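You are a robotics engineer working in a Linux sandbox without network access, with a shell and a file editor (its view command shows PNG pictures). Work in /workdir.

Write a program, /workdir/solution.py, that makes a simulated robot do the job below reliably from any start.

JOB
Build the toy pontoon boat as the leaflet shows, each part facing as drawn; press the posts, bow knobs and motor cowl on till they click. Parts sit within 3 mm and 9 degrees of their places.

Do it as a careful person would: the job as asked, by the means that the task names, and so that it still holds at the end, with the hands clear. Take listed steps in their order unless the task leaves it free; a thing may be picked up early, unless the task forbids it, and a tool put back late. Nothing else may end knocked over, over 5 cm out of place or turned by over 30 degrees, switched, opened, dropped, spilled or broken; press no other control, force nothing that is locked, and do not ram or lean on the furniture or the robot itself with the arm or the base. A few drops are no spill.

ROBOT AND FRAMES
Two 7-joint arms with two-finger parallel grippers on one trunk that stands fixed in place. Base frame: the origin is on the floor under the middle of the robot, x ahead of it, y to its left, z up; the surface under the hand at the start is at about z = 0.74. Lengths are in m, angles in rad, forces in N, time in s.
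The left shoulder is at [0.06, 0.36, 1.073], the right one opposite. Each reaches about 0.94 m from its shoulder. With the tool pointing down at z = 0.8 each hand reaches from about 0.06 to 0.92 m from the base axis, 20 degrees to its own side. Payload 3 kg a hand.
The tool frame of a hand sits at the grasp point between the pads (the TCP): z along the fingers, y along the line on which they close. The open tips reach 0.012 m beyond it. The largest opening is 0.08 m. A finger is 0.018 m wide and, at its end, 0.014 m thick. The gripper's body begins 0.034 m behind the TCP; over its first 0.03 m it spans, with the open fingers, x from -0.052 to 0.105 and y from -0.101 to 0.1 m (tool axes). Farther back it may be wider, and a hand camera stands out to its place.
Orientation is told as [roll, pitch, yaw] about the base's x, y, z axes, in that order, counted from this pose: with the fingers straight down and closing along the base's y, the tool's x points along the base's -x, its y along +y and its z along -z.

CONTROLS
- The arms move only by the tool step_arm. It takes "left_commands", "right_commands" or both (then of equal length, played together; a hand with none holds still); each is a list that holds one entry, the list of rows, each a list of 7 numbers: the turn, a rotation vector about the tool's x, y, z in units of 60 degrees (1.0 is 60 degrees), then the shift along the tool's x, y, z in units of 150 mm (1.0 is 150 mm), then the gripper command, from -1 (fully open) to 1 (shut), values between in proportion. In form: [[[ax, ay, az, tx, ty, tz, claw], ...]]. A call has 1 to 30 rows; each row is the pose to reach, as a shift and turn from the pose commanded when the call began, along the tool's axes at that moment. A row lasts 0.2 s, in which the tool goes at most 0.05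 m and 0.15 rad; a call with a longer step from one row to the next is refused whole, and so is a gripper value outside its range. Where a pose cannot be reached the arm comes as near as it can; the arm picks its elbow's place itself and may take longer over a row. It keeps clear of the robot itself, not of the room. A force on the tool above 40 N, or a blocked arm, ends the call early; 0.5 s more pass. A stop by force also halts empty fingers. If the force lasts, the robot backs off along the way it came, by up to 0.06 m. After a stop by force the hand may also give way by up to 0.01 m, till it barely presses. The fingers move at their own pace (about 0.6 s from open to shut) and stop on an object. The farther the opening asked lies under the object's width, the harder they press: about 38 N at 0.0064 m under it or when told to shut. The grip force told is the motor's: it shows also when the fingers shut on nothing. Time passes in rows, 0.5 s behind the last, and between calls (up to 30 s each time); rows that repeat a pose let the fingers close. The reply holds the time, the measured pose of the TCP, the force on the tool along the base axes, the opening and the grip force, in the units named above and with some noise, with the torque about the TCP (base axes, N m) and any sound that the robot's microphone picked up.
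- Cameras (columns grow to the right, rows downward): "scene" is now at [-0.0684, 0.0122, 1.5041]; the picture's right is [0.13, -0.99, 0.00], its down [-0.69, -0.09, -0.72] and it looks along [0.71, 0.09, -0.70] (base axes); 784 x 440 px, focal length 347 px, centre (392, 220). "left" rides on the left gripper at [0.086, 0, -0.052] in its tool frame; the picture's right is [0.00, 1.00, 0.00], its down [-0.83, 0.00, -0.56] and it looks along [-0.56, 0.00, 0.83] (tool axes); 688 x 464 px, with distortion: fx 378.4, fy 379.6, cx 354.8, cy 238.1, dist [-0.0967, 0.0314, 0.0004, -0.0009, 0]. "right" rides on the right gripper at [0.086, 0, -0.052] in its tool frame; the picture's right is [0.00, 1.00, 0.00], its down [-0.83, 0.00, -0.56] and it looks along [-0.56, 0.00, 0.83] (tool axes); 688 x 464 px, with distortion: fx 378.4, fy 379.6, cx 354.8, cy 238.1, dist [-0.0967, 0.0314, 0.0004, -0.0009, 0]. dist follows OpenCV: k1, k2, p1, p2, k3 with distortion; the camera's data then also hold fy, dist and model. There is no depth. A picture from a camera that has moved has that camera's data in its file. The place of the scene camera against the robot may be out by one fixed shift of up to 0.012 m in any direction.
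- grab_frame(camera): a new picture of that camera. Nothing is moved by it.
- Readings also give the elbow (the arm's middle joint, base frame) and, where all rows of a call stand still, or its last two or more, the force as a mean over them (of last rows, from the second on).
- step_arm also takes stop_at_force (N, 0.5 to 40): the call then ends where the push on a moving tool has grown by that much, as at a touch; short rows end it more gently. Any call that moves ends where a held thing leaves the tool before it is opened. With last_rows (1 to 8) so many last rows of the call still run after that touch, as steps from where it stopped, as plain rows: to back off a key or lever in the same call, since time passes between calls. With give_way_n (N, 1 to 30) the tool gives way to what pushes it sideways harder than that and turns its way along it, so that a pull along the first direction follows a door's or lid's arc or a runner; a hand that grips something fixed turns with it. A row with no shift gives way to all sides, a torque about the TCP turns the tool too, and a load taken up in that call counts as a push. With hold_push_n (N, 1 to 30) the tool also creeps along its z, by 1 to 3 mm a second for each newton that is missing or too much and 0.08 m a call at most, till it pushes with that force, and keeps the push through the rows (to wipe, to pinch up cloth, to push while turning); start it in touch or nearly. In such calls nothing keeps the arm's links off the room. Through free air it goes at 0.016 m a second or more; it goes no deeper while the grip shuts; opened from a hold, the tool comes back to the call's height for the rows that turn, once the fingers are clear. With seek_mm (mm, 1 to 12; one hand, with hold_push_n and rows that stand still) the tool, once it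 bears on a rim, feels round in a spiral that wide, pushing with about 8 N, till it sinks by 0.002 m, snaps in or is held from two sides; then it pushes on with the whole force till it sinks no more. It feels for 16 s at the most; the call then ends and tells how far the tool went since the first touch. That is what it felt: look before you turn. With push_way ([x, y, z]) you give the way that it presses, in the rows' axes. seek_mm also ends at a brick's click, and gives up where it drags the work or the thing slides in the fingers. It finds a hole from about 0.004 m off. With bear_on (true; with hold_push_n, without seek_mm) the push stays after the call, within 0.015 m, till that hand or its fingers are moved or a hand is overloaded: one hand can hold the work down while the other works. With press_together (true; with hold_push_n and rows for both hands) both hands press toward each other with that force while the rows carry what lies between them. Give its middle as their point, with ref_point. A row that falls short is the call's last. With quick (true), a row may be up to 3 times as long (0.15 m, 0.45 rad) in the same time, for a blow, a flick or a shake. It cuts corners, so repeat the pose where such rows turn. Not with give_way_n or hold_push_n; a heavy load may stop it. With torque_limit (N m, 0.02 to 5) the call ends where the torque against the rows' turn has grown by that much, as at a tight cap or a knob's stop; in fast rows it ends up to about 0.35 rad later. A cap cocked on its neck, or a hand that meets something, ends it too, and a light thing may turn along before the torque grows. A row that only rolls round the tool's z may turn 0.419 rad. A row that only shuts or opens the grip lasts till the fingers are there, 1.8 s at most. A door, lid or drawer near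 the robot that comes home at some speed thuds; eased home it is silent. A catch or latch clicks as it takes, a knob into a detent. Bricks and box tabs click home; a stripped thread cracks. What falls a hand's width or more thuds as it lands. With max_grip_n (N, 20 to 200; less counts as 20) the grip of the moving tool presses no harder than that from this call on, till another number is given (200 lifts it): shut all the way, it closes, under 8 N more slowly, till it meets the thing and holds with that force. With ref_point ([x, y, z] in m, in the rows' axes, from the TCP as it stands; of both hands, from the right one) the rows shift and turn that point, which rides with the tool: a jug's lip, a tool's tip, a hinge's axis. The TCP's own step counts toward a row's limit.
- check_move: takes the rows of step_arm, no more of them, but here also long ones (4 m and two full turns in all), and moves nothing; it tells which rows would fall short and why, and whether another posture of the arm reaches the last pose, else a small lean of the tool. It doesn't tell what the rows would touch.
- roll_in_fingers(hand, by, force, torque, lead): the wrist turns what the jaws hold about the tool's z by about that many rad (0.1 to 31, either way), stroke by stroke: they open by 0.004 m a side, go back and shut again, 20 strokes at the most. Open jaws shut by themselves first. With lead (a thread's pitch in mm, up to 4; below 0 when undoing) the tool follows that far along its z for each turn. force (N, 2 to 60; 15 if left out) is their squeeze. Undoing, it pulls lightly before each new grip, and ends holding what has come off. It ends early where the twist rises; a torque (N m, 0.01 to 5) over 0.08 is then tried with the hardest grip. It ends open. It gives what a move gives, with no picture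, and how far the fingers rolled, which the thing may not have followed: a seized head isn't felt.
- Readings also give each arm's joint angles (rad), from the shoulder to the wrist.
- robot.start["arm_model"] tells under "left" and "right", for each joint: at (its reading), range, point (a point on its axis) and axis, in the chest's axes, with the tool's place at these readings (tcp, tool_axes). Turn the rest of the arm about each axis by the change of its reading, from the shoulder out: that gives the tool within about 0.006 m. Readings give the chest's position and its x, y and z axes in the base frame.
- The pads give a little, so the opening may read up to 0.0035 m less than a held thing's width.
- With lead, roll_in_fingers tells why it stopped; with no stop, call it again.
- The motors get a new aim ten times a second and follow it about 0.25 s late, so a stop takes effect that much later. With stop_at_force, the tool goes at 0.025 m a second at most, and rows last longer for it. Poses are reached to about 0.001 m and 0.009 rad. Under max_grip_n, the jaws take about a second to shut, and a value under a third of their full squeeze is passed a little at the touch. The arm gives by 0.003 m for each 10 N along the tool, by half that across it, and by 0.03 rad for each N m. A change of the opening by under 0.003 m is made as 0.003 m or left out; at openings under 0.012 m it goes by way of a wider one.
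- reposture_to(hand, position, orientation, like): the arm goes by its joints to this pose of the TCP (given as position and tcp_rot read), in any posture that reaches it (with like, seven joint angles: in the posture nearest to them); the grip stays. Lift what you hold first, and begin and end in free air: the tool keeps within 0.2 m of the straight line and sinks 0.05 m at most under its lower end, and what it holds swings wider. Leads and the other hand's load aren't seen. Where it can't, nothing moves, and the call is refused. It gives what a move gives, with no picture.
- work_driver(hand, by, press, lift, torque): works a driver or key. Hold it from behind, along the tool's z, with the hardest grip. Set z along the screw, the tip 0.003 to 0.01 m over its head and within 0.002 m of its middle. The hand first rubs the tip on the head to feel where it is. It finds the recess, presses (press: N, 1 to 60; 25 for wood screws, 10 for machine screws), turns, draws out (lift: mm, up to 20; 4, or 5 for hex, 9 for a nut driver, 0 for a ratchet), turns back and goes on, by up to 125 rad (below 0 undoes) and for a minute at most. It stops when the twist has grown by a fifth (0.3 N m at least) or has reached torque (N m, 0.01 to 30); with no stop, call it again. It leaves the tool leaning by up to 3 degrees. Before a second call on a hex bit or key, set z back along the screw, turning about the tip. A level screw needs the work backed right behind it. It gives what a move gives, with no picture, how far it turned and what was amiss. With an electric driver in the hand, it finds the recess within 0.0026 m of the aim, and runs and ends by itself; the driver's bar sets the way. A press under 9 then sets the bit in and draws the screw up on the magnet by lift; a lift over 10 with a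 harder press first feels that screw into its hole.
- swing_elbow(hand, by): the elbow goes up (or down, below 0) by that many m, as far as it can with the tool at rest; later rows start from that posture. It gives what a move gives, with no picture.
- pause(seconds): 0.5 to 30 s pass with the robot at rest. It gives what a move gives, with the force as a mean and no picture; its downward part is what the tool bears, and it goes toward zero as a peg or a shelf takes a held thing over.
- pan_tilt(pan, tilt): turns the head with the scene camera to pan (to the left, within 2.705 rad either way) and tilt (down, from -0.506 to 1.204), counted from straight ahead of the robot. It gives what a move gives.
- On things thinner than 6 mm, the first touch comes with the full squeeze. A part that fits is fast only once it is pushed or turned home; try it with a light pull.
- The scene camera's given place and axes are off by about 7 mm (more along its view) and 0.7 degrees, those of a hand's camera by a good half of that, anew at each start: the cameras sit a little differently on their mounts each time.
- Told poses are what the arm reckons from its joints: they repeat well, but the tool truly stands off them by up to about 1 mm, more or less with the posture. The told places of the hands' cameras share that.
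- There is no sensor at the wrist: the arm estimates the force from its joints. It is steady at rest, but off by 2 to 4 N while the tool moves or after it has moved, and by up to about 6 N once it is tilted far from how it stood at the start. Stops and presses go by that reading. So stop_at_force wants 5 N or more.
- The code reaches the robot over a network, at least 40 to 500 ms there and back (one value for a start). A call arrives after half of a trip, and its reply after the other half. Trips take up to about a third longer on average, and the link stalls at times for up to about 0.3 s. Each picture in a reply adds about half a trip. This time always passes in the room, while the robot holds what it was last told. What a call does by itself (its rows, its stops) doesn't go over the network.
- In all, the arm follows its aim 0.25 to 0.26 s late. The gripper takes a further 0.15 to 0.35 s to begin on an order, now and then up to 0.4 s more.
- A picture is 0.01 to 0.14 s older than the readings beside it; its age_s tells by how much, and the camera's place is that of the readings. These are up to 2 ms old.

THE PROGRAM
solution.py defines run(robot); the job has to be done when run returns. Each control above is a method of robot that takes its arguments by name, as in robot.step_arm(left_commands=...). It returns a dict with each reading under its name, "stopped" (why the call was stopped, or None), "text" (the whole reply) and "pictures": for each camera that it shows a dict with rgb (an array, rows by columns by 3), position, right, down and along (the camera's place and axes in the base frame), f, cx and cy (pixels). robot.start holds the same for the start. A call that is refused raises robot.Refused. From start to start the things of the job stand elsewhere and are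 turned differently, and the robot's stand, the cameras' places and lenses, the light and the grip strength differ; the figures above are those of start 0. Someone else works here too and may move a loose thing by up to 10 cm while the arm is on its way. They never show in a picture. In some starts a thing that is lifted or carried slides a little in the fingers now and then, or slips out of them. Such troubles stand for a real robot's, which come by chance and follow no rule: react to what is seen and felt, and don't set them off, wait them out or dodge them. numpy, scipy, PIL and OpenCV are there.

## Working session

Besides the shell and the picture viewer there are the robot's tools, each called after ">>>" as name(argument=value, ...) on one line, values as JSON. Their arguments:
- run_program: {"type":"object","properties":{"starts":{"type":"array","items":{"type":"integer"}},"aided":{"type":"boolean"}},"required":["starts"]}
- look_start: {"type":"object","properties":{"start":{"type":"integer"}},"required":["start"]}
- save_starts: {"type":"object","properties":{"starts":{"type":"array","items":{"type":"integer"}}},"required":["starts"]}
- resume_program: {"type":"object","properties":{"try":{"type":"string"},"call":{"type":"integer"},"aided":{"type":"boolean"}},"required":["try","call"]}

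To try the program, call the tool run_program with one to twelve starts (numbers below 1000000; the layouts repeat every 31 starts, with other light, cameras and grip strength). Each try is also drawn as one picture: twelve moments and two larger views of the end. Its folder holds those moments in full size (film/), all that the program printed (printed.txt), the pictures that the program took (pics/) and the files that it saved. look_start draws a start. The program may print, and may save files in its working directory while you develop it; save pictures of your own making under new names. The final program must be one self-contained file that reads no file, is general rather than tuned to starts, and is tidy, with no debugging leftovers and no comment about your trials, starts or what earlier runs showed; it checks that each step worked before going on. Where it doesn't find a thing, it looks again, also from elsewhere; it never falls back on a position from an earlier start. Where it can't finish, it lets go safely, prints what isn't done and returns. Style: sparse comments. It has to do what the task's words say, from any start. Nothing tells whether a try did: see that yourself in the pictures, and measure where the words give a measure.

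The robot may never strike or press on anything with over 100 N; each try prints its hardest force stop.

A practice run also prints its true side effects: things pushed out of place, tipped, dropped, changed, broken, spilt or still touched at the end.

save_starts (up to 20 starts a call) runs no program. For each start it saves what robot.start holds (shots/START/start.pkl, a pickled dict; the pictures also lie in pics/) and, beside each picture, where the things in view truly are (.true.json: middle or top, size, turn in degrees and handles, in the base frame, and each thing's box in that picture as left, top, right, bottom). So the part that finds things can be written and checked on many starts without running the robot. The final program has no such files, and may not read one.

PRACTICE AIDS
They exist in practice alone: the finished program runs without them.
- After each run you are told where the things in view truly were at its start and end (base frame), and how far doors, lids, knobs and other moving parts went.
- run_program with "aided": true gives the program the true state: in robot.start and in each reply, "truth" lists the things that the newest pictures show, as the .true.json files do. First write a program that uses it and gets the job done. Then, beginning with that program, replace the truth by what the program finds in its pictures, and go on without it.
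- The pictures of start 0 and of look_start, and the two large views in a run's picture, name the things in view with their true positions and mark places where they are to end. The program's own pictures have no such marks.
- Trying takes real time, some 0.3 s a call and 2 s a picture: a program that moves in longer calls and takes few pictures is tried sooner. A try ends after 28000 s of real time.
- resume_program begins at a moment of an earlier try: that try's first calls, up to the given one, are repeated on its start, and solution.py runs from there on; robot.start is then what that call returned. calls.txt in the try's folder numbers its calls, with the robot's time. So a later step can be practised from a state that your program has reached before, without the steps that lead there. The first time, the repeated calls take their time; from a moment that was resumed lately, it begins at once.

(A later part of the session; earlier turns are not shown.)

```bash
cd /workdir && cat src/30_vision.py
```

```text
# ---------------------------------------------------------------- seeing

MOUNT = np.array([[0, -0.827, -0.5622, 0.086], [1, 0, 0, 0], [0, -0.5622, 0.827, -0.052], [0, 0, 0, 1]])
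MOUNT[:3, :3] = Rotation.from_matrix(MOUNT[:3, :3]).as_matrix()
TO_TONES = np.array([[1 / 3, 1, 0], [1 / 3, -1, -1], [1 / 3, 0, 1]], np.float32)
TONES = np.array(list(PAINTS.values()), np.float32)
COLOURS = np.exp(TONES @ np.linalg.inv(TO_TONES))
UNKNOWN = 0.4
ON_TABLE = (0.02, 0.02, 0, 0, 0, 0.3)
CLOSELY = (0.02, 0.02, 0.001, 0, 0, 0.3)
FREELY = (0.01, 0.01, 0.01, 0.3, 0.3, 0.3)


def fingers(opening, margin):
    """The outline of the two fingers, as they hide things from the hand's camera."""
    inner = 500 * opening

    def piece(side, *levels):
        return Solid([(x, side * (inner + y), z) for z, half, near, far in levels
                      for x in both(half + margin) for y in (near - margin, far + margin)], "black")
    pad, knee, root = (-9, 9, 0, 16), (-25, 11, 12, 28), (-45, 12, 12, 40)
    return Kind("fingers", [piece(side, *levels) for side in both(1)
                            for levels in (((12 + margin, 9, 0, 14), pad), (pad, knee), (knee, root))])


def likeness(tones):
    """How well each colour agrees with each paint, from 0 to 1; the paints go along the first axis."""
    light, red, blue = np.moveaxis(tones, -1, 0)
    misfits = []
    for top, a, b in TONES.tolist():
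        depth = (a * a + b * b) ** 0.5
        u, v = (a / depth, b / depth) if depth else (1.0, 0.0)
        along, across = 0.035 + 0.2 * depth, 0.035 + 0.07 * depth
        glare = np.maximum(np.maximum(light - top - 0.15, top - 0.8 - light), 0) / 0.15
        misfits.append(glare ** 2 + ((red * u + blue * v - depth) / along) ** 2 + ((red * v - blue * u) / across) ** 2)
    misfits = np.array(misfits)
    likes = np.exp((np.minimum(misfits.min(0), 9) - misfits) / 4)
    likes[list(PAINTS).index("hole")] = np.clip(-0.5 - 4 * light, 0, 1)
    return likes


class Camera:
    """What is learnt about a hand's camera: how it sits off its told place."""

    def __init__(self):
        self.error, self.calibrated, self.traces = np.eye(4), False, []

    @property
    def freedom(self):
        return ON_TABLE if self.calibrated else (0.02, 0.02, 0.005, 0.01, 0.01, 0.3)

    def calibrate(self, traces):
        """Fits the mount's error and the things' places to these traces and to the earlier ones that still hold."""
        traces = self.traces = traces + [trace for trace in self.traces if len(trace.weight) and
                                         np.median(np.abs(trace.misses())) < 20]
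        things = list(dict.fromkeys(trace.thing for trace in traces))
        for thing in things:
            thing.pose = pose((*thing.pose[:2, 3], LEVEL), yaw_of(thing.pose) * Z)
        spread = np.array([0.005] * 3 + [0.01] * 3 + [0.02, 0.02, 0.3] * len(things))
        moved = np.zeros(len(spread))
        for scale in (30, 15, 8, 4, 2, 1, 0.6, 0.6):
            normal, right = np.eye(len(spread)), moved.copy()
            for trace in traces:
                slopes, first = np.zeros((len(trace.weight), len(spread))), 6 + 3 * things.index(trace.thing)
                slopes[:, :6] = -trace.slopes(trace.view.pose)
                slopes[:, first:first + 3] = trace.slopes(pose(trace.thing.pose[:3, 3]))[:, [0, 1, 5]]
                weighted = (slopes * spread).T * trace.trust(scale)
                normal += weighted @ (slopes * spread)
                right += weighted @ trace.misses()
            step = -np.linalg.solve(normal, right)
            moved += step
            step *= spread
            self.error = self.error @ pose(step[:3], step[3:6])
            for thing, (x, y, yaw) in zip(things, step[6:].reshape(-1, 3)):
                thing.pose = turned(shifted(thing.pose, (x, y, 0)), yaw * Z)


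class View:
    """An undistorted picture, with its colours taken against the table's."""

    def __init__(self, picture, camera, opening):
        self.camera = camera
        self.focal = np.array([picture["f"], picture.get("fy", picture["f"])])
        self.centre = np.array([picture["cx"], picture["cy"]])
        self.size = np.array(picture["rgb"].shape[1::-1])
        self.told = pose(picture["position"])
        self.told[:3, :3] = Rotation.from_matrix(np.transpose([picture[k] for k in ("right", "down", "along")])).as_matrix()
        self.tool = self.told @ inverse(MOUNT)
        self.hand = Thing(fingers(opening, 1 if camera.calibrated else 7), self.tool)
        lens = np.vstack([np.column_stack([np.diag(self.focal), self.centre]), Z])
        maps = cv2.initUndistortRectifyMap(lens, np.array(picture.get("dist", [0.0] * 5)), None, lens,
                                           tuple(self.size.tolist()), cv2.CV_32FC1)
        rgb = cv2.remap(picture["rgb"].astype(np.float32), *maps, cv2.INTER_CUBIC, borderMode=cv2.BORDER_REPLICATE)
        rgb = np.maximum(rgb, 0) + 12
        logs = np.log(cv2.blur(rgb, (4, 4))[::4, ::4]).reshape(-1, 3)
        hues = (logs @ TO_TONES)[:, 1:]
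        table = np.array([-0.15, -0.15])
        for spread in (0.13, 0.06, 0.04):
            alike = np.linalg.norm(hues - table, axis=1)
            alike = alike <= max(spread, np.percentile(alike, 2))
            table = np.median(hues[alike], 0)
        self.rgb = rgb / np.exp(np.median(logs[alike], 0))
        self.tones = np.log(cv2.GaussianBlur(self.rgb, (0, 0), 0.7)) @ TO_TONES

    @property
    def pose(self):
        return self.told @ self.camera.error

    @cached_property
    def paint_maps(self):
        return np.array([cv2.GaussianBlur(layer, (0, 0), 1.2) for layer in likeness(self.tones)])

    def project(self, points):
        seen = apply(inverse(self.pose), points)
        return seen[..., :2] / np.maximum(seen[..., 2:], 0.005) * self.focal + self.centre

    def inside(self, pixels, border=4):
        return ((pixels > border) & (pixels < self.size - 1 - border)).all(-1)

    def render(self, scene, pixels):
        """Per pixel: depth, index of the thing (-1 for the table), paint, and how far its face looks up."""
        rays = np.column_stack([(pixels - self.centre) / self.focal, np.ones(len(pixels))])
        depth, up = np.full(len(rays), np.inf), np.ones(len(rays))
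        owner, paint = np.full(len(rays), -1), np.zeros(len(rays), int)
        for index, thing in enumerate(scene):
            local = inverse(thing.pose) @ self.pose
            ways = rays @ local[:3, :3].T
            aside = np.linalg.norm(np.cross(unit(ways), thing.kind.middle - local[:3, 3]), axis=1)
            near = np.flatnonzero(aside < thing.kind.radius)
            if len(near):
                reach, which, normal = cast(thing.kind.solids, local[:3, 3], ways[near])
                first = reach < depth[near]
                hit = near[first]
                depth[hit], owner[hit], paint[hit] = reach[first], index, thing.kind.paints[which[first]]
                up[hit] = normal[first] @ thing.pose[2, :3]
        return depth, owner, paint, up

    def compare(self, scene, pixels):
        """Per pixel: index of the thing, its paint, and how well the picture agrees with that."""
        _, owner, paint, _ = self.render(scene, pixels)
        columns, rows = pixels.round().astype(int).T
        return owner, paint, likeness(self.tones[rows, columns])[paint, np.arange(len(paint))]

    def unexplained(self, things):
        """The paint maps, made non-committal at the border and where these things or the hand are."""
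        mask = np.zeros(self.size[::-1], np.uint8)
        for thing in [self.hand, *things]:
            for solid in thing.kind.solids:
                corners = apply(thing.pose, solid.corners)
                if apply(inverse(self.pose), corners)[:, 2].max() > 0.005:
                    cv2.fillConvexPoly(mask, cv2.convexHull(self.project(corners).round().astype(np.int32)), 1)
        mask[[0, -1]] = mask[:, [0, -1]] = 1
        return np.where(cv2.dilate(mask, np.ones((5, 5))), np.float32(UNKNOWN), self.paint_maps)

    def surprises(self, top, parts, things):
        """Like `unexplained`, also beyond the table's top; what doesn't look like the parts counts even in front of them."""
        pixels = np.stack(np.meshgrid(*(np.arange(1, size, 3) for size in self.size)), -1)
        owner, _, agreement = self.compare([top, *parts], pixels.reshape(-1, 2))
        usual = np.float32(np.where(owner < 0, 1, agreement * (owner > 0))).reshape(pixels.shape[:2])
        usual = cv2.resize(cv2.dilate(usual, np.ones((3, 3))), tuple(self.size.tolist()))
        return UNKNOWN * usual + (1 - usual) * self.unexplained(things)

    def read(self, maps, paints, points):
        columns, rows = np.moveaxis(np.clip(self.project(points) + 0.5, 0, self.size - 1).astype(int), -1, 0)
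        return maps[paints, rows, columns]


class Trace:
    """Points on a thing's visible edges, paired with the edges that a view shows within `reach` of them."""

    def __init__(self, view, thing, scene, reach):
        self.view, self.thing = view, thing
        kind, eye = thing.kind, apply(inverse(thing.pose), view.pose[:3, 3])
        front = kind.edge_planes @ np.append(eye, 1) > 0
        up = kind.edge_planes[..., :3] @ thing.pose[2, :3]
        ends = kind.edge_ends[(front[:, 0] != front[:, 1]) | (front[:, 0] & (np.ptp(up, axis=1) > 0.8))]
        runs, sight = ends[:, 1] - ends[:, 0], ends.mean(1) - eye
        lengths = np.linalg.norm(np.cross(runs, sight), axis=1) / (sight ** 2).sum(1) * view.focal[0]
        total = np.cumsum(lengths)
        at = np.arange(0, total[-1], 2)
        edge = np.searchsorted(total, at, "right")
        points = ends[edge, 1] - runs[edge] * ((total[edge] - at) / lengths[edge])[:, None]
        pixels = view.project(apply(thing.pose, points))
        chosen = np.flatnonzero(view.inside(pixels, 6))
        chosen = chosen[::len(chosen) // 1500 + 1]
        points, pixels = points[chosen], pixels[chosen]
        along = unit(view.project(apply(thing.pose, points + 1e-4 * unit(runs[edge[chosen]]))) - pixels)
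        across = along[:, ::-1] * (1, -1)

        probes = np.vstack([pixels, pixels + 1.5 * across, pixels - 1.5 * across])
        depth, owner, paint, up = (a.reshape(3, -1) for a in view.render([view.hand, thing, *scene], probes))
        colours = COLOURS[paint]
        distinct = np.linalg.norm(colours[1] - colours[2], axis=1)
        distance = apply(inverse(view.pose) @ thing.pose, points)[:, 2]
        shown = (depth[0] > distance - 0.0004) & (owner != 0).all(0) & (distinct + 0.3 * abs(up[1] - up[2]) > 0.15)
        self.points, self.across, self.seen = points[shown], across[shown], pixels[shown]
        self.weight, self.plain, self.reach = np.zeros(shown.sum()), np.clip(distinct[shown] / 0.5, 0.3, 1), 2
        if shown.any():
            self.reach = max(2, round(reach * view.focal[0] / np.median(distance[shown])))
            self.match(along[shown], colours[1, shown], colours[2, shown])

    def match(self, along, ahead, behind):
        """Looks across each edge for the change between two colours, either of which may lie in shade."""
        offsets = np.arange(-self.reach - 1.5, self.reach + 1.6, 0.5)
        line = self.seen[:, None] + offsets[:, None] * self.across[:, None]
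        profile = sum(cv2.remap(self.view.rgb, (line + k * along[:, None]).astype(np.float32), None,
                                cv2.INTER_LINEAR, borderMode=cv2.BORDER_REPLICATE) for k in (-0.7, 0, 0.7)) / 3
        contrasts = unit(np.array([ahead - 0.75 * behind, 0.75 * ahead - behind]))
        rise, offsets = np.einsum("nsc,knc->kns", profile[:, 4:] - profile[:, :-4], contrasts).max(0), offsets[3:-3]
        before, here, after = rise[:, :-2], rise[:, 1:-1], rise[:, 2:]
        merit = np.where((here >= before) & (here > after), here * np.exp(-0.5 * (offsets / self.reach) ** 2), 0)
        best = np.arange(len(merit)), merit.argmax(1)
        nudge = 0.25 * (before - after)[best] / np.minimum((before - 2 * here + after)[best], -1e-6)
        self.seen = self.seen + (offsets[best[1]] + np.clip(nudge, -0.5, 0.5))[:, None] * self.across
        least = np.maximum(0.04, 0.07 * np.linalg.norm(ahead - behind, axis=1))
        self.weight = np.where(merit[best] > least, np.minimum(merit[best] / 0.22, self.plain ** 0.5) ** 2, 0)

    def pixels(self):
        return self.view.project(apply(self.thing.pose, self.points))

    def misses(self):
        return ((self.pixels() - self.seen) * self.across).sum(1)

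    def hits(self):
        return (self.weight > 0) / (1 + (self.misses() / (0.6 * self.reach)) ** 4)

    def slopes(self, frame):
        """How the misses change as the thing shifts and turns along the axes of `frame`."""
        seen = apply(inverse(self.view.pose) @ self.thing.pose, self.points)
        pull = self.across * self.view.focal / seen[:, 2:]
        pull = np.column_stack([pull, -(pull * seen[:, :2]).sum(1) / seen[:, 2]])
        to_frame = inverse(frame) @ self.view.pose
        pull = pull @ to_frame[:3, :3].T
        return np.hstack([pull, np.cross(apply(to_frame, seen), pull)])

    def trust(self, scale):
        return self.weight / (1 + (self.misses() / scale) ** 2)


def fit(views, thing, scene, freedom=ON_TABLE, reaches=(0.004, 0.002, 0.001), frame=None):
    """Moves a thing till its edges lie on those in the views.

    `freedom` tells how far it may be expected to shift and turn along the axes of `frame`.
    """
    frame = pose(thing.middle) if frame is None else frame
    freedom, moved, start = np.array(freedom), np.zeros(6), thing.pose
    if not thing.kind.period and abs(start[:3, 2] @ frame[:3, 2]) > 0.7:
        freedom[5] = 0
    for reach in reaches:
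        traces = [Trace(view, thing, scene, reach) for view in views]
        slopes = np.vstack([trace.slopes(frame) for trace in traces]) * freedom
        for _ in range(4):
            trust = np.concatenate([trace.trust(trace.reach / 4) for trace in traces])
            weighted = slopes.T * trust / max(1, trust.sum() / 60)
            misses = np.concatenate([trace.misses() for trace in traces])
            moved -= np.linalg.solve(weighted @ slopes + np.eye(6), weighted @ misses + moved)
            thing.pose = frame @ pose(*np.split(moved * freedom, 2)) @ inverse(frame) @ start


class Verdict:
    """How much of a thing a view should show, and how well its colours, edges and surroundings agree."""

    def __init__(self, view, thing, scene):
        points, normals, _ = (a[:1500] for a in thing.kind.skin)
        points = apply(thing.pose, points)
        facing = (unit(view.pose[:3, 3] - points) * (normals @ thing.pose[:3, :3].T)).sum(1)
        pixels, facing = view.project(points[facing > 0]), facing[facing > 0]
        inside = view.inside(pixels)
        owner, paint, agreement = view.compare([thing, view.hand, *scene], pixels[inside])
        area = facing[inside] * (owner == 0)
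        self.shown = area.sum() / facing.sum()
        self.enough = self.shown > min(0.4, 0.015 / thing.kind.radius)
        self.colour = self.worst_paint = self.edges = self.fringe = 0
        if self.shown > 0.03:
            self.colour = agreement @ area / area.sum()
            self.worst_paint = ((np.bincount(paint, agreement * area) + 2) / (np.bincount(paint, area) + 2)).min()
            trace = Trace(view, thing, scene, 0.001)
            self.edges = trace.hits() @ trace.plain / (trace.plain.sum() + 3)
            beside = np.vstack([trace.seen + side * trace.across for side in both(3.5)])[::3]
            owner, _, agreement = view.compare([thing, view.hand, *scene], beside[view.inside(beside)])
            outside = (owner < 0) | (owner > 1)
            self.fringe = (agreement[outside].sum() + 1) / (outside.sum() + 1)
        self.score = self.colour + self.edges + self.fringe / 2
        self.matches = self.edges > 0.55 and self.colour + 2 * self.edges > 1.85
        self.fits = self.enough and self.matches
        self.good = self.enough and self.edges > 0.5 and self.fringe > 0.4 and self.score > 1.75
        self.sure = self.good and self.worst_paint > 0.35


def evidence(view, thing, rival, scene):
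    """How much better a view agrees with a thing than with its rival, in the edges and colours where they differ."""
    traces, total = [Trace(view, each, scene, 0.0007) for each in (thing, rival)], 0
    for sign, (own, other) in ((1, traces), (-1, traces[::-1])):
        alone = KDTree(other.pixels()).query(own.pixels())[0] > 3
        total += sign * (2 * own.hits() * np.sqrt(own.weight * own.plain) - own.plain)[alone].sum()
    corners = np.clip(view.project(apply(thing.pose, thing.kind.corners)), 5, view.size - 6)
    step = max(2, np.ptp(corners, axis=0).max() / 100)
    pixels = np.stack(np.meshgrid(*map(np.arange, corners.min(0), corners.max(0) + 1, (step, step))), -1).reshape(-1, 2)
    own, other = (view.compare([each, view.hand, *scene], pixels)[2] for each in (thing, rival))
    return total + (own - other).sum() * step / 8


def sketch(kind, rest):
    """Sample points of a kind at rest, with a fringe of bare table around its foot."""
    points, normals, paints = kind.skin
    points, normals = apply(rest, points), normals @ rest[:3, :3].T
    visible = np.flatnonzero(normals[:, 2] > -0.5)[:200]
    foot = points[points[:, 2] < points[:, 2].min() + 0.015, :2]
    ring = foot[ConvexHull(foot).vertices]
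    runs = np.roll(ring, -1, 0) - ring
    total = np.cumsum(np.linalg.norm(runs, axis=1))
    at = (np.arange(60) * 0.618 % 1) * total[-1]
    side = np.searchsorted(total, at)
    outward = unit(runs[side, ::-1] * (1, -1))
    fringe = ring[side] + runs[side] - unit(runs[side]) * (total[side] - at)[:, None] + 0.005 * outward
    order = np.argsort(np.concatenate([np.linspace(0, 1, len(visible)), np.linspace(0, 1, 60)]))
    return (np.vstack([points[visible], np.column_stack([fringe, np.full(60, points[:, 2].min())])])[order],
            np.vstack([normals[visible], np.column_stack([outward, np.full(60, 0.3)])])[order],
            np.concatenate([paints[visible], np.zeros(60, int)])[order])


def grid(near, within, step):
    span = np.arange(-within, within + step / 2, step)
    return np.array(np.meshgrid(span + near[0], span + near[1], 0)).reshape(3, -1).T


def rank(view, maps, samples, places, yaws):
    """The places and yaws at which sample points agree best with the paint maps, with their scores."""
    points, normals, paints = samples
    turns = Rotation.from_rotvec(yaws[:, None] * Z).as_matrix().transpose(0, 2, 1)
    sights = unit(view.pose[:3, 3] - places - points.mean(0) * Z)
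    place, yaw = (a.ravel() for a in np.indices((len(places), len(yaws))))
    for count, keep in ((16, 20000), (60, 1500), (len(points), 400)):
        spots, faces, scores = points[:count] @ turns, normals[:count] @ turns, np.zeros(len(place))
        for part in np.array_split(np.arange(len(place)), len(place) * count // 500000 + 1):
            facing = np.maximum((faces[yaw[part]] * sights[place[part], None]).sum(2), 0)
            agreement = view.read(maps, paints[:count], places[place[part], None] + spots[yaw[part]])
            scores[part] = (agreement * facing).sum(1) / (facing.sum(1) + 0.02 * count)
        best = np.argsort(-scores)[:keep]
        place, yaw, scores = place[best], yaw[best], scores[best]
    return list(zip(places[place], yaws[yaw], scores))


def guesses(view, maps, kind, rest, near, within):
    """A few poses, turned about z and shifted from `rest`, that agree with the paint maps."""
    rest = shifted(rest, -apply(rest, kind.middle) * (1, 1, 0))
    points, normals, paints = samples = sketch(kind, rest)
    step = np.clip(kind.radius / 8, 0.002, 0.005)
    places = grid(near, within, step)
    crown = Z * points[np.argmin(np.linalg.norm(points[:, :2], axis=1) + (normals[:, 2] < 0.3) + (paints == 0)), 2]
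    places = places[view.read(maps, np.unique(kind.paints)[:, None], places + crown).max(0) > 0.6]
    period = kind.period if rest[2, 2] > 0.99 else 2 * np.pi
    yaws = np.linspace(0, period, max(1, int(period * kind.radius / step / 1.5)), endpoint=False)
    found, ranked = [], rank(view, maps, samples, places, yaws)
    for at, yaw, score in ranked:
        if score > max(0.5, 0.85 * ranked[0][2]) and len(found) < 4 and all(
                np.linalg.norm(at - other) > kind.radius / 3 or abs(wrap(yaw - turn, period or 1)) > 0.5
                for other, turn in found):
            found.append((at, yaw))
    return [pose(at, yaw * Z) @ rest for at, yaw in found]


def free_guesses(views, maps, thing, ground):
    """A few poses in any attitude, above these points of the table, that agree with the paint maps of all views."""
    kind, random = thing.kind, np.random.default_rng(0)
    points, normals, paints = (a[:160] for a in kind.skin)
    points = points - kind.middle

    def scores(places, turns, count):
        spots, faces = (a[:count] @ turns.as_matrix().transpose(0, 2, 1) for a in (points, normals))
        places[:, 2] = np.maximum(places[:, 2], LEVEL - spots[..., 2].min(1))
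        return sum((np.maximum((faces * unit(view.pose[:3, 3] - places)[:, None]).sum(2), 0) *
                    (view.read(layers, paints[:count], spots + places[:, None]) - 0.5)).sum(1)
                   for view, layers in zip(views, maps))
    places = np.vstack([ground + z * Z for z in np.arange(0.005, 0.14, 0.005)])
    odds = np.exp(5 * sum(view.read(layers, np.unique(paints[:40])[:, None], places).max(0)
                          for view, layers in zip(views, maps)))
    places = places[random.choice(len(places), 20000, p=odds / odds.sum())]
    turns = Rotation.from_rotvec(random.normal(size=places.shape) * random.choice((0.15, 0.5, 3, 3), (len(places), 1)))
    turns = turns * Rotation.from_matrix(thing.pose[:3, :3])
    best = np.argsort(-scores(places, turns, 50))[:120]
    for stride in np.geomspace(kind.radius / 4, 0.001, 12):
        steps = random.normal(size=(2, len(best), 20, 3)) * stride * np.linspace(0, 1, 20)[:, None]
        parents = np.repeat(best, 20)
        places = places[parents] + steps[0].reshape(-1, 3)
        turns = Rotation.from_rotvec(steps[1].reshape(-1, 3) * 2 / kind.radius) * turns[parents]
        merits = scores(places, turns, len(points))
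        best = merits.reshape(-1, 20).argmax(1) + 20 * np.arange(len(best))
    found = []
    for index in best[np.argsort(-merits[best])]:
        place = pose(places[index], turns[index].as_rotvec()) @ pose(-kind.middle)
        if len(found) < 10 and not any(close(place, other, kind.radius / 3, 0.5) for other in found):
            found.append(place)
    return found


def best_of(views, kind, places, scene, freedom=None, margin=0):
    """Fits a kind from each of the places, and turned round from the best, which only a clear margin beats."""
    def fitted(place):
        thing = Thing(kind, place)
        fit(views, thing, scene, freedom or views[0].camera.freedom, (0.005, 0.003, 0.001))
        return thing

    def merit(thing):
        return sum(verdict.score + verdict.sure for verdict in (Verdict(view, thing, scene) for view in views))
    best, *rivals = sorted(map(fitted, places), key=merit, reverse=True)
    angles = (np.pi, np.pi / 2, -np.pi / 2)[:1 if kind.radius > 0.035 else 3]
    turns = [angle * Z for angle in angles if abs(angle) < kind.period and (best.upright or freedom)]
    turns += [angle * axis for angle in angles for axis in (X, Y) if freedom]
    rivals = rivals[:4] + [fitted(best.pose @ pose(kind.middle, turn) @ pose(-kind.middle)) for turn in turns]
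    for rival in rivals:
        if np.linalg.norm(rival.middle - best.middle) < kind.radius and \
                sum(evidence(view, best, rival, scene) for view in views) < -margin:
            best = rival
    return best


def search_leaflet(view):
    """The leaflet's pose, told by its lower part and the bare table before and beside it, or None."""
    count = np.arange(240)
    up, across, role = 0.08 * (count * 0.618 % 1) ** 2 + 0.004, 0.41 * (count * 0.755 % 1 - 0.5), count % 4
    points = np.column_stack([0.364 * up, np.where(role == 1, 0.221 * np.sign(across), across), LEVEL + up])
    points[role == 3] = points[role == 3] * Y + (-0.008, 0, LEVEL)
    samples = points, np.tile((-0.8, 0, 0.6), (240, 1)), np.where(role % 2, 0, LEAFLET.paints[0])
    places = grid((0.95, 0.05), 0.36, 0.008)
    at, yaw, score = rank(view, view.unexplained([]), samples, places, np.arange(-40, 41, 2) * DEG)[0]
    return pose(at + LEVEL * Z, yaw * Z) if score > 0.75 else None
```

```bash
cd /workdir && cat src/10_geom.py src/40_arm.py; cat dev/hooks.py; cat dev/lib.py
```

```text
"""Builds the toy pontoon boat.

The left arm brings the hull within its reach and mounts the parts in the leaflet's order;
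the right arm passes it the parts that lie too far off. All things are located by fitting
solid models to the hand cameras' pictures. Model sizes are in mm, all else in m and rad.
"""
import contextlib
import itertools
import re
from collections import namedtuple
from functools import cache, cached_property

import cv2
import numpy as np
from scipy.spatial import ConvexHull, KDTree
from scipy.spatial.transform import Rotation

X, Y, Z = np.eye(3)
DEG = np.pi / 180


# ---------------------------------------------------------------- poses and solids

def pose(place=(0, 0, 0), turn=(0, 0, 0)):
    T = np.eye(4)
    T[:3, :3] = cv2.Rodrigues(np.array(turn, float))[0]
    T[:3, 3] = place
    return T


def inverse(T):
    out = np.eye(4)
    out[:3, :3] = T[:3, :3].T
    out[:3, 3] = -T[:3, :3].T @ T[:3, 3]
    return out


def apply(T, points):
    return points @ T[:3, :3].T + T[:3, 3]


def shifted(T, by):
    out = T.copy()
    out[:3, 3] += by
    return out


def turned(T, turn):
    """T turned about its own origin; the turn is given along the outer axes."""
    out = T.copy()
    out[:3, :3] = pose(turn=turn)[:3, :3] @ T[:3, :3]
    return out


def turn_of(T):
    return Rotation.from_matrix(T[:3, :3]).as_rotvec()


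def yaw_of(T):
    return np.arctan2(T[1, 0] - T[0, 1], T[0, 0] + T[1, 1])


def close(a, b, distance, angle):
    return np.linalg.norm(a[:3, 3] - b[:3, 3]) < distance and np.linalg.norm(turn_of(inverse(a) @ b)) < angle


def wrap(angle, period=2 * np.pi):
    return (angle + period / 2) % period - period / 2


def unit(v):
    return v / np.maximum(np.linalg.norm(v, axis=-1, keepdims=True), 1e-12)


class Solid:
    """A convex lump of one paint."""

    def __init__(self, corners, paint):
        self.corners = np.array(corners, float) / 1000
        self.paint = paint
        hull = ConvexHull(self.corners)
        self.planes, face = np.unique(hull.equations.round(9), axis=0, return_inverse=True)
        self.facets, self.facet_face = hull.simplices, face.ravel()
        i, k = np.nonzero(self.facet_face[:, None] < self.facet_face[hull.neighbors])
        self.edges = np.column_stack([hull.simplices[i, (k + 1) % 3], hull.simplices[i, (k + 2) % 3]])
        self.sides = np.column_stack([self.facet_face[i], self.facet_face[hull.neighbors[i, k]]])
        self.low, self.high, self.volume = self.corners.min(0), self.corners.max(0), hull.volume


def box(xs, ys, zs, paint, rounding=0):
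    if not rounding:
        return Solid(list(itertools.product(xs, ys, zs)), paint)
    spans = np.sort([xs, ys, zs], axis=1)
    middle, half = spans.mean(1), (spans[:, 1] - spans[:, 0]) / 2 - rounding
    arc = unit(np.array([v for v in itertools.product((0, 1), repeat=3) if any(v)], float))
    signs = np.array(list(itertools.product((-1, 1), repeat=3)))
    return Solid((middle + signs[:, None] * (half + rounding * arc)).reshape(-1, 3), paint)


def lathe(profile, paint, at=(0, 0), axis=2, sides=24):
    """A round solid; profile lists (radius, height along the axis)."""
    angles = np.arange(sides) * 2 * np.pi / sides
    ring = [(at[0] + r * np.cos(a), at[1] + r * np.sin(a), h) for r, h in profile for a in angles]
    return Solid(np.roll(ring, axis + 1, axis=1), paint)


def cast(solids, origin, rays):
    """Per ray: distance to the first hit, index of the solid that is hit (or -1), normal there."""
    depth = np.full(len(rays), np.inf)
    which = np.full(len(rays), -1)
    normal = np.zeros_like(rays)
    per_ray = 1 / np.where(np.abs(rays) < 1e-12, 1e-12, rays)
    for index, solid in enumerate(solids):
        a, b = (solid.low - origin) * per_ray, (solid.high - origin) * per_ray
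        enter = np.minimum(a, b).max(1)
        near = np.flatnonzero((enter <= np.maximum(a, b).min(1)) & (enter < depth))
        if not len(near):
            continue
        slope = rays[near] @ solid.planes[:, :3].T
        slope[slope == 0] = 1e-12
        t = -(solid.planes[:, :3] @ origin + solid.planes[:, 3]) / slope
        inward = np.where(slope < 0, t, -np.inf)
        enter = inward.max(1)
        hit = (enter <= np.where(slope > 0, t, np.inf).min(1)) & (enter > 0) & (enter < depth[near])
        depth[near[hit]], which[near[hit]] = enter[hit], index
        normal[near[hit]] = solid.planes[inward[hit].argmax(1), :3]
    return depth, which, normal


# ---------------------------------------------------------------- the arms

DOWN = np.diag([-1.0, 1.0, -1.0, 1.0])
WIDE = 0.08


class Trouble(Exception):
    """A step didn't work."""


def tool_pose(place, yaw=0, lean=(0, 0, 0)):
    return turned(pose(place, yaw * Z) @ DOWN, lean)


def lean_of(T, upright=-Z):
    """The turn that takes `upright` to the z axis of T."""
    return unit(np.cross(upright, T[:3, 2])) * np.arccos(np.clip(upright @ T[:3, 2], -1, 1))


def backed(tool, by):
    return tool @ pose(-by * Z)


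@cache
def hand_boxes(opening):
    """Boxes (low and high corner, in the tool's frame) around the fingers and around the rest of the hand."""
    half = 500 * opening
    finger = np.array([[(-9, half, -9), (9, half + 15, 12)], [(-11, half, -17), (11, half + 21, -9)],
                       [(-11, half + 6, -34), (11, half + 28, -17)]])
    body = [[(-32, -102, -108), (32, 102, -34)], [(-52, -20, -80), (-28, 20, -40)], [(28, -25, -90), (112, 25, -47)],
            [(-50, -50, -160), (50, 50, -108)], [(-145, -145, -270), (145, 145, -150)]]
    return np.sort(np.vstack([finger, finger * (1, -1, 1)]), axis=1) / 1000, np.array(body) / 1000


class Arm:
    def __init__(self, robot, side):
        self.robot, self.side, self.camera = robot, side, Camera()
        model = robot.start["arm_model"][side]
        self.shoulder = np.add(robot.start["chest position"], model["point"][1])
        self.wrist_range = np.sort(-np.sign(np.dot(model["axis"][6], model["tool_axes"][2])) * np.array(model["range"][6]))
        self.reply, self.offset = robot.start, np.zeros(3)
        self.pose, self.opening = self.measured(), WIDE
        self.held = self.grip = None
        self.clicked = False

    def take(self, thing, grip):
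        """Shuts the fingers; True if the thing is between them."""
        self.set_opening(0)
        width, off = float(self.read("width")), apply(inverse(thing.pose @ grip.pose), self.measured()[:3, 3])
        if -grip.play < width - grip.width < 0.002:
            self.held, self.grip = thing, grip._replace(pose=grip.pose @ pose(off * (1, 0, 1)), width=width)
        return bool(self.held)

    def follow(self):
        """Moves the held thing along with the hand, as long as the fingers feel it."""
        thing = self.held
        if thing:
            thing.pose = self.pose @ inverse(self.grip.pose)
            if "left the tool" in (self.reply["stopped"] or "") or self.read("width") < min(0.003, self.grip.width / 2):
                self.held, thing.lost = None, True
                raise Trouble(f"the {thing.kind.name} has slipped out")

    def read(self, name):
        return np.array(self.reply[f"{self.side}_{name}"])

    def measured(self):
        turn = Rotation.from_euler("xyz", self.read("tcp_rot")).as_rotvec()
        return pose(self.read("position") + self.offset, turn) @ DOWN

    def posture(self, tool):
        """The tool's yaw as the wrist can take it, its lean, and what is left of the wrist's range."""
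        lean, (low, high) = lean_of(tool), self.wrist_range
        out = backed(tool, 0.207)[:3, 3] - self.shoulder
        middle = np.arctan2(out[1], out[0]) + (low + high) / 2
        twist = wrap(yaw_of(turned(tool, -lean) @ DOWN) - middle)
        return middle + twist, lean, (high - low) / 2 - abs(twist)

    def spare(self, tool):
        """How much farther than this pose the arm could stretch."""
        out = backed(tool, 0.207)[:3, 3] - self.shoulder
        along = out @ tool[:3, 2]
        return 0.719 - np.hypot(along, np.linalg.norm(out - along * tool[:3, 2]) - 0.088)

    def strain(self, tool):
        """0 where the arm takes this pose at ease, infinite where it can't."""
        _, lean, twist = self.posture(tool)
        spare, twist = self.spare(tool), twist - 0.3 * np.linalg.norm(lean)
        outward = tool[:2, 2] @ unit((tool[:3, 3] - self.shoulder)[:2])
        if spare <= 0 or twist < 0.15 or tool[2, 2] > -0.5 and outward < 0.8:
            return np.inf
        return max(0, 1 - spare / 0.03) + 0.5 * max(0, 1 - twist / 0.6)

    def way(self, *stops, step=0.04):
        """Poses one row apart, through the stops."""
        poses = []
        for start, goal in zip(stops, stops[1:]):
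            (yaw0, lean0, _), (yaw1, lean1, _) = self.posture(start), self.posture(goal)
            turn = abs(yaw1 - yaw0) + np.linalg.norm(lean1 - lean0)
            count = int(np.ceil(max(np.linalg.norm(goal[:3, 3] - start[:3, 3]) / step, turn / 0.13) - 1e-6))
            poses += [tool_pose(start[:3, 3] * (1 - t) + goal[:3, 3] * t, yaw0 * (1 - t) + yaw1 * t,
                                lean0 * (1 - t) + lean1 * t) for t in np.arange(1, count + 1) / max(count, 1)]
        return poses

    def play(self, poses, **options):
        """Moves through the poses; False if it was stopped."""
        for first in range(0, len(poses), 23):
            batch = poses[first:first + 23]
            steps = [inverse(self.pose) @ goal for goal in batch]
            rows = [[*(turn_of(step) / (60 * DEG)).tolist(), *(step[:3, 3] / 0.15).tolist(),
                     float(1 - 2 * self.opening / WIDE)] for step in steps]
            self.reply = self.robot.step_arm(**{f"{self.side}_commands": [rows]}, **options)
            self.clicked |= bool(re.search("heard:.*(snap|click)", self.reply["text"]))
            halted = self.reply["stopped"] or "commanded pose is now" in self.reply["text"]
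            self.pose = self.measured() if halted else batch[-1]
            self.follow()
            if halted:
                return False
        return True

    def glide(self, *goals, step=0.03, **options):
        return self.play(self.way(self.pose, *goals, step=step) or [self.pose], **options)

    def settle(self, goal):
        """Goes to a pose near by in free air, and makes up for what the arm stays off it."""
        for _ in range(3):
            self.glide(goal)
            miss = (self.measured() - goal)[:3, 3]
            self.pose = shifted(goal, miss)
            if np.linalg.norm(miss[:2]) < 0.0003:
                break

    def push_down(self, by, force, step):
        """Goes down till it meets this force, then eases off; gives the height at which it has come to rest."""
        self.glide(shifted(self.pose, -by * Z), step=step, stop_at_force=force)
        rest = self.measured()[2, 3]
        if rest > self.pose[2, 3] + 0.001:
            self.glide(shifted(self.pose, (rest - self.pose[2, 3]) * Z))
        return rest

    def straighten(self):
        """Takes the same pose anew if the elbow has wandered round."""
        if abs(self.read("joint angles")[2]) > 0.6:
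            with contextlib.suppress(self.robot.Refused):
                self.reply = self.robot.reposture_to(
                    hand=self.side, position=self.read("position").tolist(), orientation=self.read("tcp_rot").tolist(),
                    like=self.robot.start[f"{self.side}_joint angles"])
                self.pose = self.measured()

    def set_opening(self, opening):
        self.opening = min(opening, WIDE)
        self.play([self.pose])

    def view(self):
        picture = self.robot.grab_frame(camera=self.side)["pictures"][self.side]
        view = View(picture, self.camera, float(self.read("width")))
        self.pose, self.offset = view.tool, view.tool[:3, 3] - self.read("position")
        self.follow()
        return view


# ---- dev hooks
import pickle, time as _time, traceback
np.set_printoptions(precision=2, suppress=True, linewidth=200)
_n, _calls, _log = [0], [0], open('log.txt', 'w')
def log(*a):
    print('[%d]' % _calls[0], *a, file=_log, flush=True)
def _vs(v): return 'sh%.2f c%.2f p%.2f e%.2f f%.2f' % (v.shown, v.colour, v.worst_paint, v.edges, v.fringe) + ('' if v.fits else ' BAD')
class _Robot:
    def __init__(s, r): s.r, s.start, s.Refused = r, r.start, r.Refused
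    def __getattr__(s, name):
        def call(**kw):
            _calls[0] += 1
            out = getattr(s.r, name)(**kw); s.last = out
            extra = [l for l in out['text'].split('\n') if (':' not in l[:24] or 'sound' in l or 'heard' in l) and 'joints allow' not in l and not l.startswith('stopped')]
            if name != 'grab_frame' and (extra or out['stopped']): log('   ', name, (out['stopped'] or '')[:70], *([out['left_width'], out['right_width'], out['left_position'], out['right_position']] if 'left the tool' in (out['stopped'] or '') else []), extra)
            return out
        return call
def _state(job):
    w = job.world
    return dict(things=[(t.base.name, t.pose, [(k.name, s) for k, s in t.pieces] if isinstance(t, Stack) else None, t.stand and (t.stand[0] is w.rack, t.stand[1]), t.lost) for t in w.things], bare=np.packbits(w.bare),
                arms=[(a.camera.error, a.camera.calibrated, a.pose, a.opening, a.offset, a.grip and tuple(a.grip), w.things.index(a.held) if a.held else None) for a in job.arms], active=job.active and job.active.side, call=_calls[0])
def _restore(job, st):
    w = job.world; kinds = {k.name: k for k in globals().values() if isinstance(k, Kind)}; w.things = []
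    for name, p, pieces, stand, *flags in st['things']:
        t = {'leaflet': w.leaflet, 'hull': w.boat, 'post rack': w.rack}.get(name) or Thing(kinds[name])
        t.pose = p; w.things.append(t)
        if pieces: t.arrange([(kinds[k], next((x.seat for x in STEPS if np.allclose(x.seat, s)), s)) for k, s in pieces], t.kind.period if len(pieces) == len(t.pieces) else 2 * np.pi)
        t.stand = None if stand is None else (w.rack if stand[0] else w.boat, stand[1]) if isinstance(stand, tuple) else (w.rack, stand); t.lost = bool(flags and flags[0])
    w.bare = np.unpackbits(st['bare'])[:w.bare.size].reshape(w.bare.shape) > 0
    for a, (e, c, p, o, off, g, h) in zip(job.arms, st['arms']):
        a.camera.error, a.camera.calibrated, a.pose, a.opening, a.offset, a.grip, a.held = e, c, p, o, off, g if not isinstance(g, tuple) else Grip(*g), None if h is None else w.things[h]
        if a.side == st['active']: job.active = a
    _calls[0] = st['call']
_job = [None]
def _wrap(cls, name, before=None, after=None):
    orig = getattr(cls, name)
    def f(self, *a, **k):
        if before: before(self, *a, **k)
        out = orig(self, *a, **k)
        if after: after(out, self, *a, **k)
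        return out
    setattr(cls, name, f)
def _after_view(v, arm):
    _n[0] += 1; pic = dict(arm.robot.last['pictures'][arm.side]); pic['rgb'] = cv2.imencode('.png', pic['rgb'])[1]
    pickle.dump(dict(pic=pic, side=arm.side, width=float(arm.read('width')), state=_state(_job[0])), open('v%03d.pkl' % _n[0], 'wb'))
    log('view', _n[0], arm.side, (v.tool[:3, 3] * 1e3).round(1), 'q', arm.read('joint angles'), 'w %.1f' % (1e3 * arm.read('width')), 'cpu %.0f' % _time.process_time())
_wrap(Arm, 'view', after=_after_view)
_wrap(World, 'take_in', after=lambda o, w, v: log('   known', len(w.known()), 'traces', len(v.camera.traces), v.camera.error[:3, 3] * 1e3, turn_of(v.camera.error) / DEG))
def _pl(job, thing, plan):
    lean = np.linalg.norm(lean_of(thing.pose @ plan.grip.pose)) / DEG
    log('pick', thing.kind.name, plan.arm.side, 'at', (thing.pose[:3, 3] * 1e3).round(), 'yaw %.0f' % (yaw_of(thing.pose) / DEG), 'cost %.2f lean %.0f open %.0f' % (plan.cost, lean, plan.opening * 1e3), 'grip', plan.grip.pose[:3, 3] * 1e3, *(('ROUGH',) if plan.goal is None else ('to', (plan.goal[:3, 3] * 1e3).round(), '%.0f' % (yaw_of(plan.goal) / DEG), plan.goal[2, :3] if plan.goal[2, 2] < .999 else '', 'rough' if plan.grip.play > .005 else '')))
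_wrap(Job, 'pick', _pl, lambda o, job, thing, plan: log('   picked', o, 'w %.1f' % (1e3 * plan.arm.read('width')), plan.arm.read('ft_force')))
_g, _s, _z = [None], [None, None], [0]
def _bh(job, arm): _g[0] = arm.grip.pose
def _ah(v, job, arm):
    h, v.hand = v.hand, Thing(v.hand.pieces[0][0], v.tool)
    d = inverse(arm.grip.pose) @ _g[0]; vd = Verdict(v, arm.held, job.world.known(arm.held)); v.hand = h
    log('   in hand moved', d[:3, 3] * 1e3, turn_of(d) / DEG, _vs(vd))
_wrap(Job, 'look_held', _bh, _ah)
def _at(seat, job, views, step):
    view = views[-1]; _s[0] = seat; _s[1] = view
    held = next((a.held for a in job.arms if a.held), None); vd = Verdict(view, job.world.boat, job.world.known(job.world.boat))
    log('   seat', seat[:3, 3] * 1e3, '%.2f' % (yaw_of(seat) / DEG), 'local', (seat - job.world.boat.pose @ step.seat)[:2, 3] * 1e3, _vs(vd))
_wrap(Job, 'seat_in', after=_at)
_wrap(Job, 'hunt', lambda job, t: log('HUNT', t.kind.name))
_wrap(World, 'rummage', after=lambda o, w, views, t: log('   rummaged', _n[0], w.things.index(t), t.kind.name, o, (t.middle * 1e3).round(), t.pose[2, :3], ' '.join('%.2f/%.2f' % (v.colour, v.edges) for v in (Verdict(view, t, w.known(t)) for view in views))))
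def _bm(job, step):
    i = next(i for i, s in enumerate(STEPS) if s is step); log('STEP', i, step.kind.name)
    pickle.dump(_state(job), open('s%02d.pkl' % i, 'wb'))
_wrap(Job, 'mount', _bm)
_wrap(Job, 'line_up', after=lambda o, *a: _z.__setitem__(0, o[2, 3]))
_wrap(Arm, 'push_down', after=lambda o, arm, by, force, step: log('   push %d N to %.1f' % (force, 1e3 * (o - _z[0])), arm.clicked))
_wrap(Arm, 'take', after=lambda o, arm, t, g: o and log('   took off by', (inverse(g.pose) @ arm.grip.pose)[:3, 3] * 1e3, 'z %.1f' % (t.pose[2, 3] * 1e3)))
_wrap(Arm, 'straighten', lambda arm: log('   park', arm.side, arm.read('joint angles')), lambda o, arm: log('   parked', arm.read('joint angles'), arm.read('position')))
def _ac(o, job, step, t, *a):
    off = inverse(_s[0]) @ t.pose; log('   check', o, off[:3, 3] * 1e3, turn_of(off) / DEG, _vs(Verdict(_s[1], t, job.world.known(t))))
_wrap(Job, 'seated', after=_ac)
_wrap(Job, 'review', after=lambda o, job: log('REVIEW', [s.kind.name for s in job.todo if s.kind in FURNITURE]))
_wrap(Trouble, '__init__', lambda t, *a: log('TROUBLE', *a))
_wrap(Job, 'obstacle', after=lambda o, job, t, f: log('   obstacle', o[0].kind.name, (o[0].middle * 1e3).round()))
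_wrap(Job, '__init__', after=lambda o, job, r: _job.__setitem__(0, job))
_run = run
def run(robot):
    try: _run(_Robot(robot))
    except Exception: log(traceback.format_exc()); print(traceback.format_exc()[-900:])
import pickle,glob,json,time,sys
for _f in sorted(glob.glob('/workdir/src/*.py')): exec(compile(open(_f).read(),_f,'exec'))
np.set_printoptions(precision=3,suppress=True,linewidth=200)
KN={'boat hull':HULL,'middle plank':MIDDLE_PLANK,'red edged plank':RED_PLANK,'green edged plank':GREEN_PLANK,'toy bench':BENCH,'helm console':CONSOLE,'helm chair':CHAIR,'toy table':TABLE,'toy cooler':COOLER,'toy outboard':OUTBOARD,'boat canopy':CANOPY,'motor cowl':COWL,'red bow knob':RED_KNOB,'green bow knob':GREEN_KNOB}
def overlay(view,scene,sc=2,fing=True):
    im=cv2.resize(np.clip(view.rgb*[112,135,112]-12,0,255).astype(np.uint8),None,fx=sc,fy=sc,interpolation=cv2.INTER_CUBIC)[:,:,::-1].copy()
    for t in scene:
        tr=Trace(view,t,[o for o in scene if o is not t],0.001)
        for u,w in zip(view.project(apply(t.pose,tr.points)),tr.weight): cv2.circle(im,tuple(int(a) for a in np.round((u+.5)*sc-.5)),1,(255,0,255) if w else (0,0,0),-1)
    if fing:
        for s in view.hand.kind.solids: cv2.polylines(im,[cv2.convexHull(((view.project(apply(view.tool,s.corners))+.5)*sc).astype(np.int32))],True,(0,255,255),1)
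    return im[::-1,::-1].copy()
def truth(s): return json.load(open(f'/workdir/shots/{s%31}/pics/000_scene.true.json'))['things']
def loadview(f,cams):
    d=pickle.load(open(f,'rb')); return View(d['pic'],cams[d['side']],d['width']),d
def errs(w,s):
    out=[]
    for t in w.known():
        k=HULL if t is w.boat else t.kind; c=[a for a in truth(s) if KN[a['name']] is k]
        if c:
            a=min(c,key=lambda a:np.linalg.norm(t.pose[:2,3]-a['centre'][:2])); e=(t.pose[:2,3]-a['centre'][:2])*1e3; dy=wrap(yaw_of(t.pose)-a['yaw']*DEG,k.period)/DEG if k.period else 0
            out.append(f'{k.name[:9]} {e[0]:.1f},{e[1]:.1f},{dy:.0f}')
        else: out.append(f'{t.kind.name} {t.pose[:2,3]} {yaw_of(t.pose)/DEG:.0f}')
    return ' | '.join(out)
class FakeRobot:
    def __init__(s,n=0): s.start=pickle.load(open(f'/workdir/shots/{n}/start.pkl','rb'))
def loadworld(s):
    d=pickle.load(open(f'/workdir/tmp/world{s}.pkl','rb')); w=World(); w.bare=d['bare']
    for t,p in zip(w.things,d['poses']): t.pose=pose((*p[:2,3],LEVEL),yaw_of(p)*Z)
    return w
def topview(w,extra=(),sc=600):
    im=np.full((int(.75*sc),int(1.65*sc),3),40,np.uint8); px=lambda P:np.column_stack([(1.0-P[:,1])*sc,(1.15-P[:,0])*sc]).astype(np.int32)
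    im[cv2.resize(w.bare.astype(np.uint8)[::-1,::-1],im.shape[1::-1],interpolation=cv2.INTER_NEAREST)>0]=(70,90,70)
    for t in w.known():
        for s_,p in zip(t.kind.solids,t.kind.paints): cv2.fillConvexPoly(im,cv2.convexHull(px(apply(t.pose,s_.corners))),np.clip(COLOURS[p]*[112,135,112],0,255)[::-1].tolist())
    for k,T in extra: cv2.polylines(im,[cv2.convexHull(px(apply(T,k.corners)))],True,(255,0,255),1)
    for y in(.36,-.36): cv2.circle(im,tuple(px(np.array([[.06,y,0]]))[0].tolist()),int(.8*sc),(0,255,255),1)
    return im
_h=open('/workdir/dev/hooks.py').read(); _calls=[0]; exec(_h[_h.index('def _restore'):_h.index('_job = [None]')])
def load(run,n):
    d=pickle.load(open(glob.glob(f'/workdir/runs/{run:03d}_*/v{n:03d}.pkl')[0] if isinstance(run,int) else f'/workdir/runs/{run}/v{n:03d}.pkl','rb'))
    job=Job(FakeRobot(0)); _restore(job,d['state']); arm=job.left if d['side']=='left' else job.right
    pic=dict(d['pic']); pic['rgb']=cv2.imdecode(pic['rgb'],1); return job,arm,View(pic,arm.camera,d['width'])
def vs(v): return 'sh%.2f c%.2f p%.2f e%.2f f%.2f s%.2f %s'%(v.shown,v.colour,v.worst_paint,v.edges,v.fringe,v.score,v.good)
def sheet(ims,cols=2):
    while len(ims)%cols: ims.append(np.zeros_like(ims[0]))
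    cv2.imwrite('/workdir/tmp/m.png',np.vstack([np.hstack(ims[i:i+cols]) for i in range(0,len(ims),cols)]))
```

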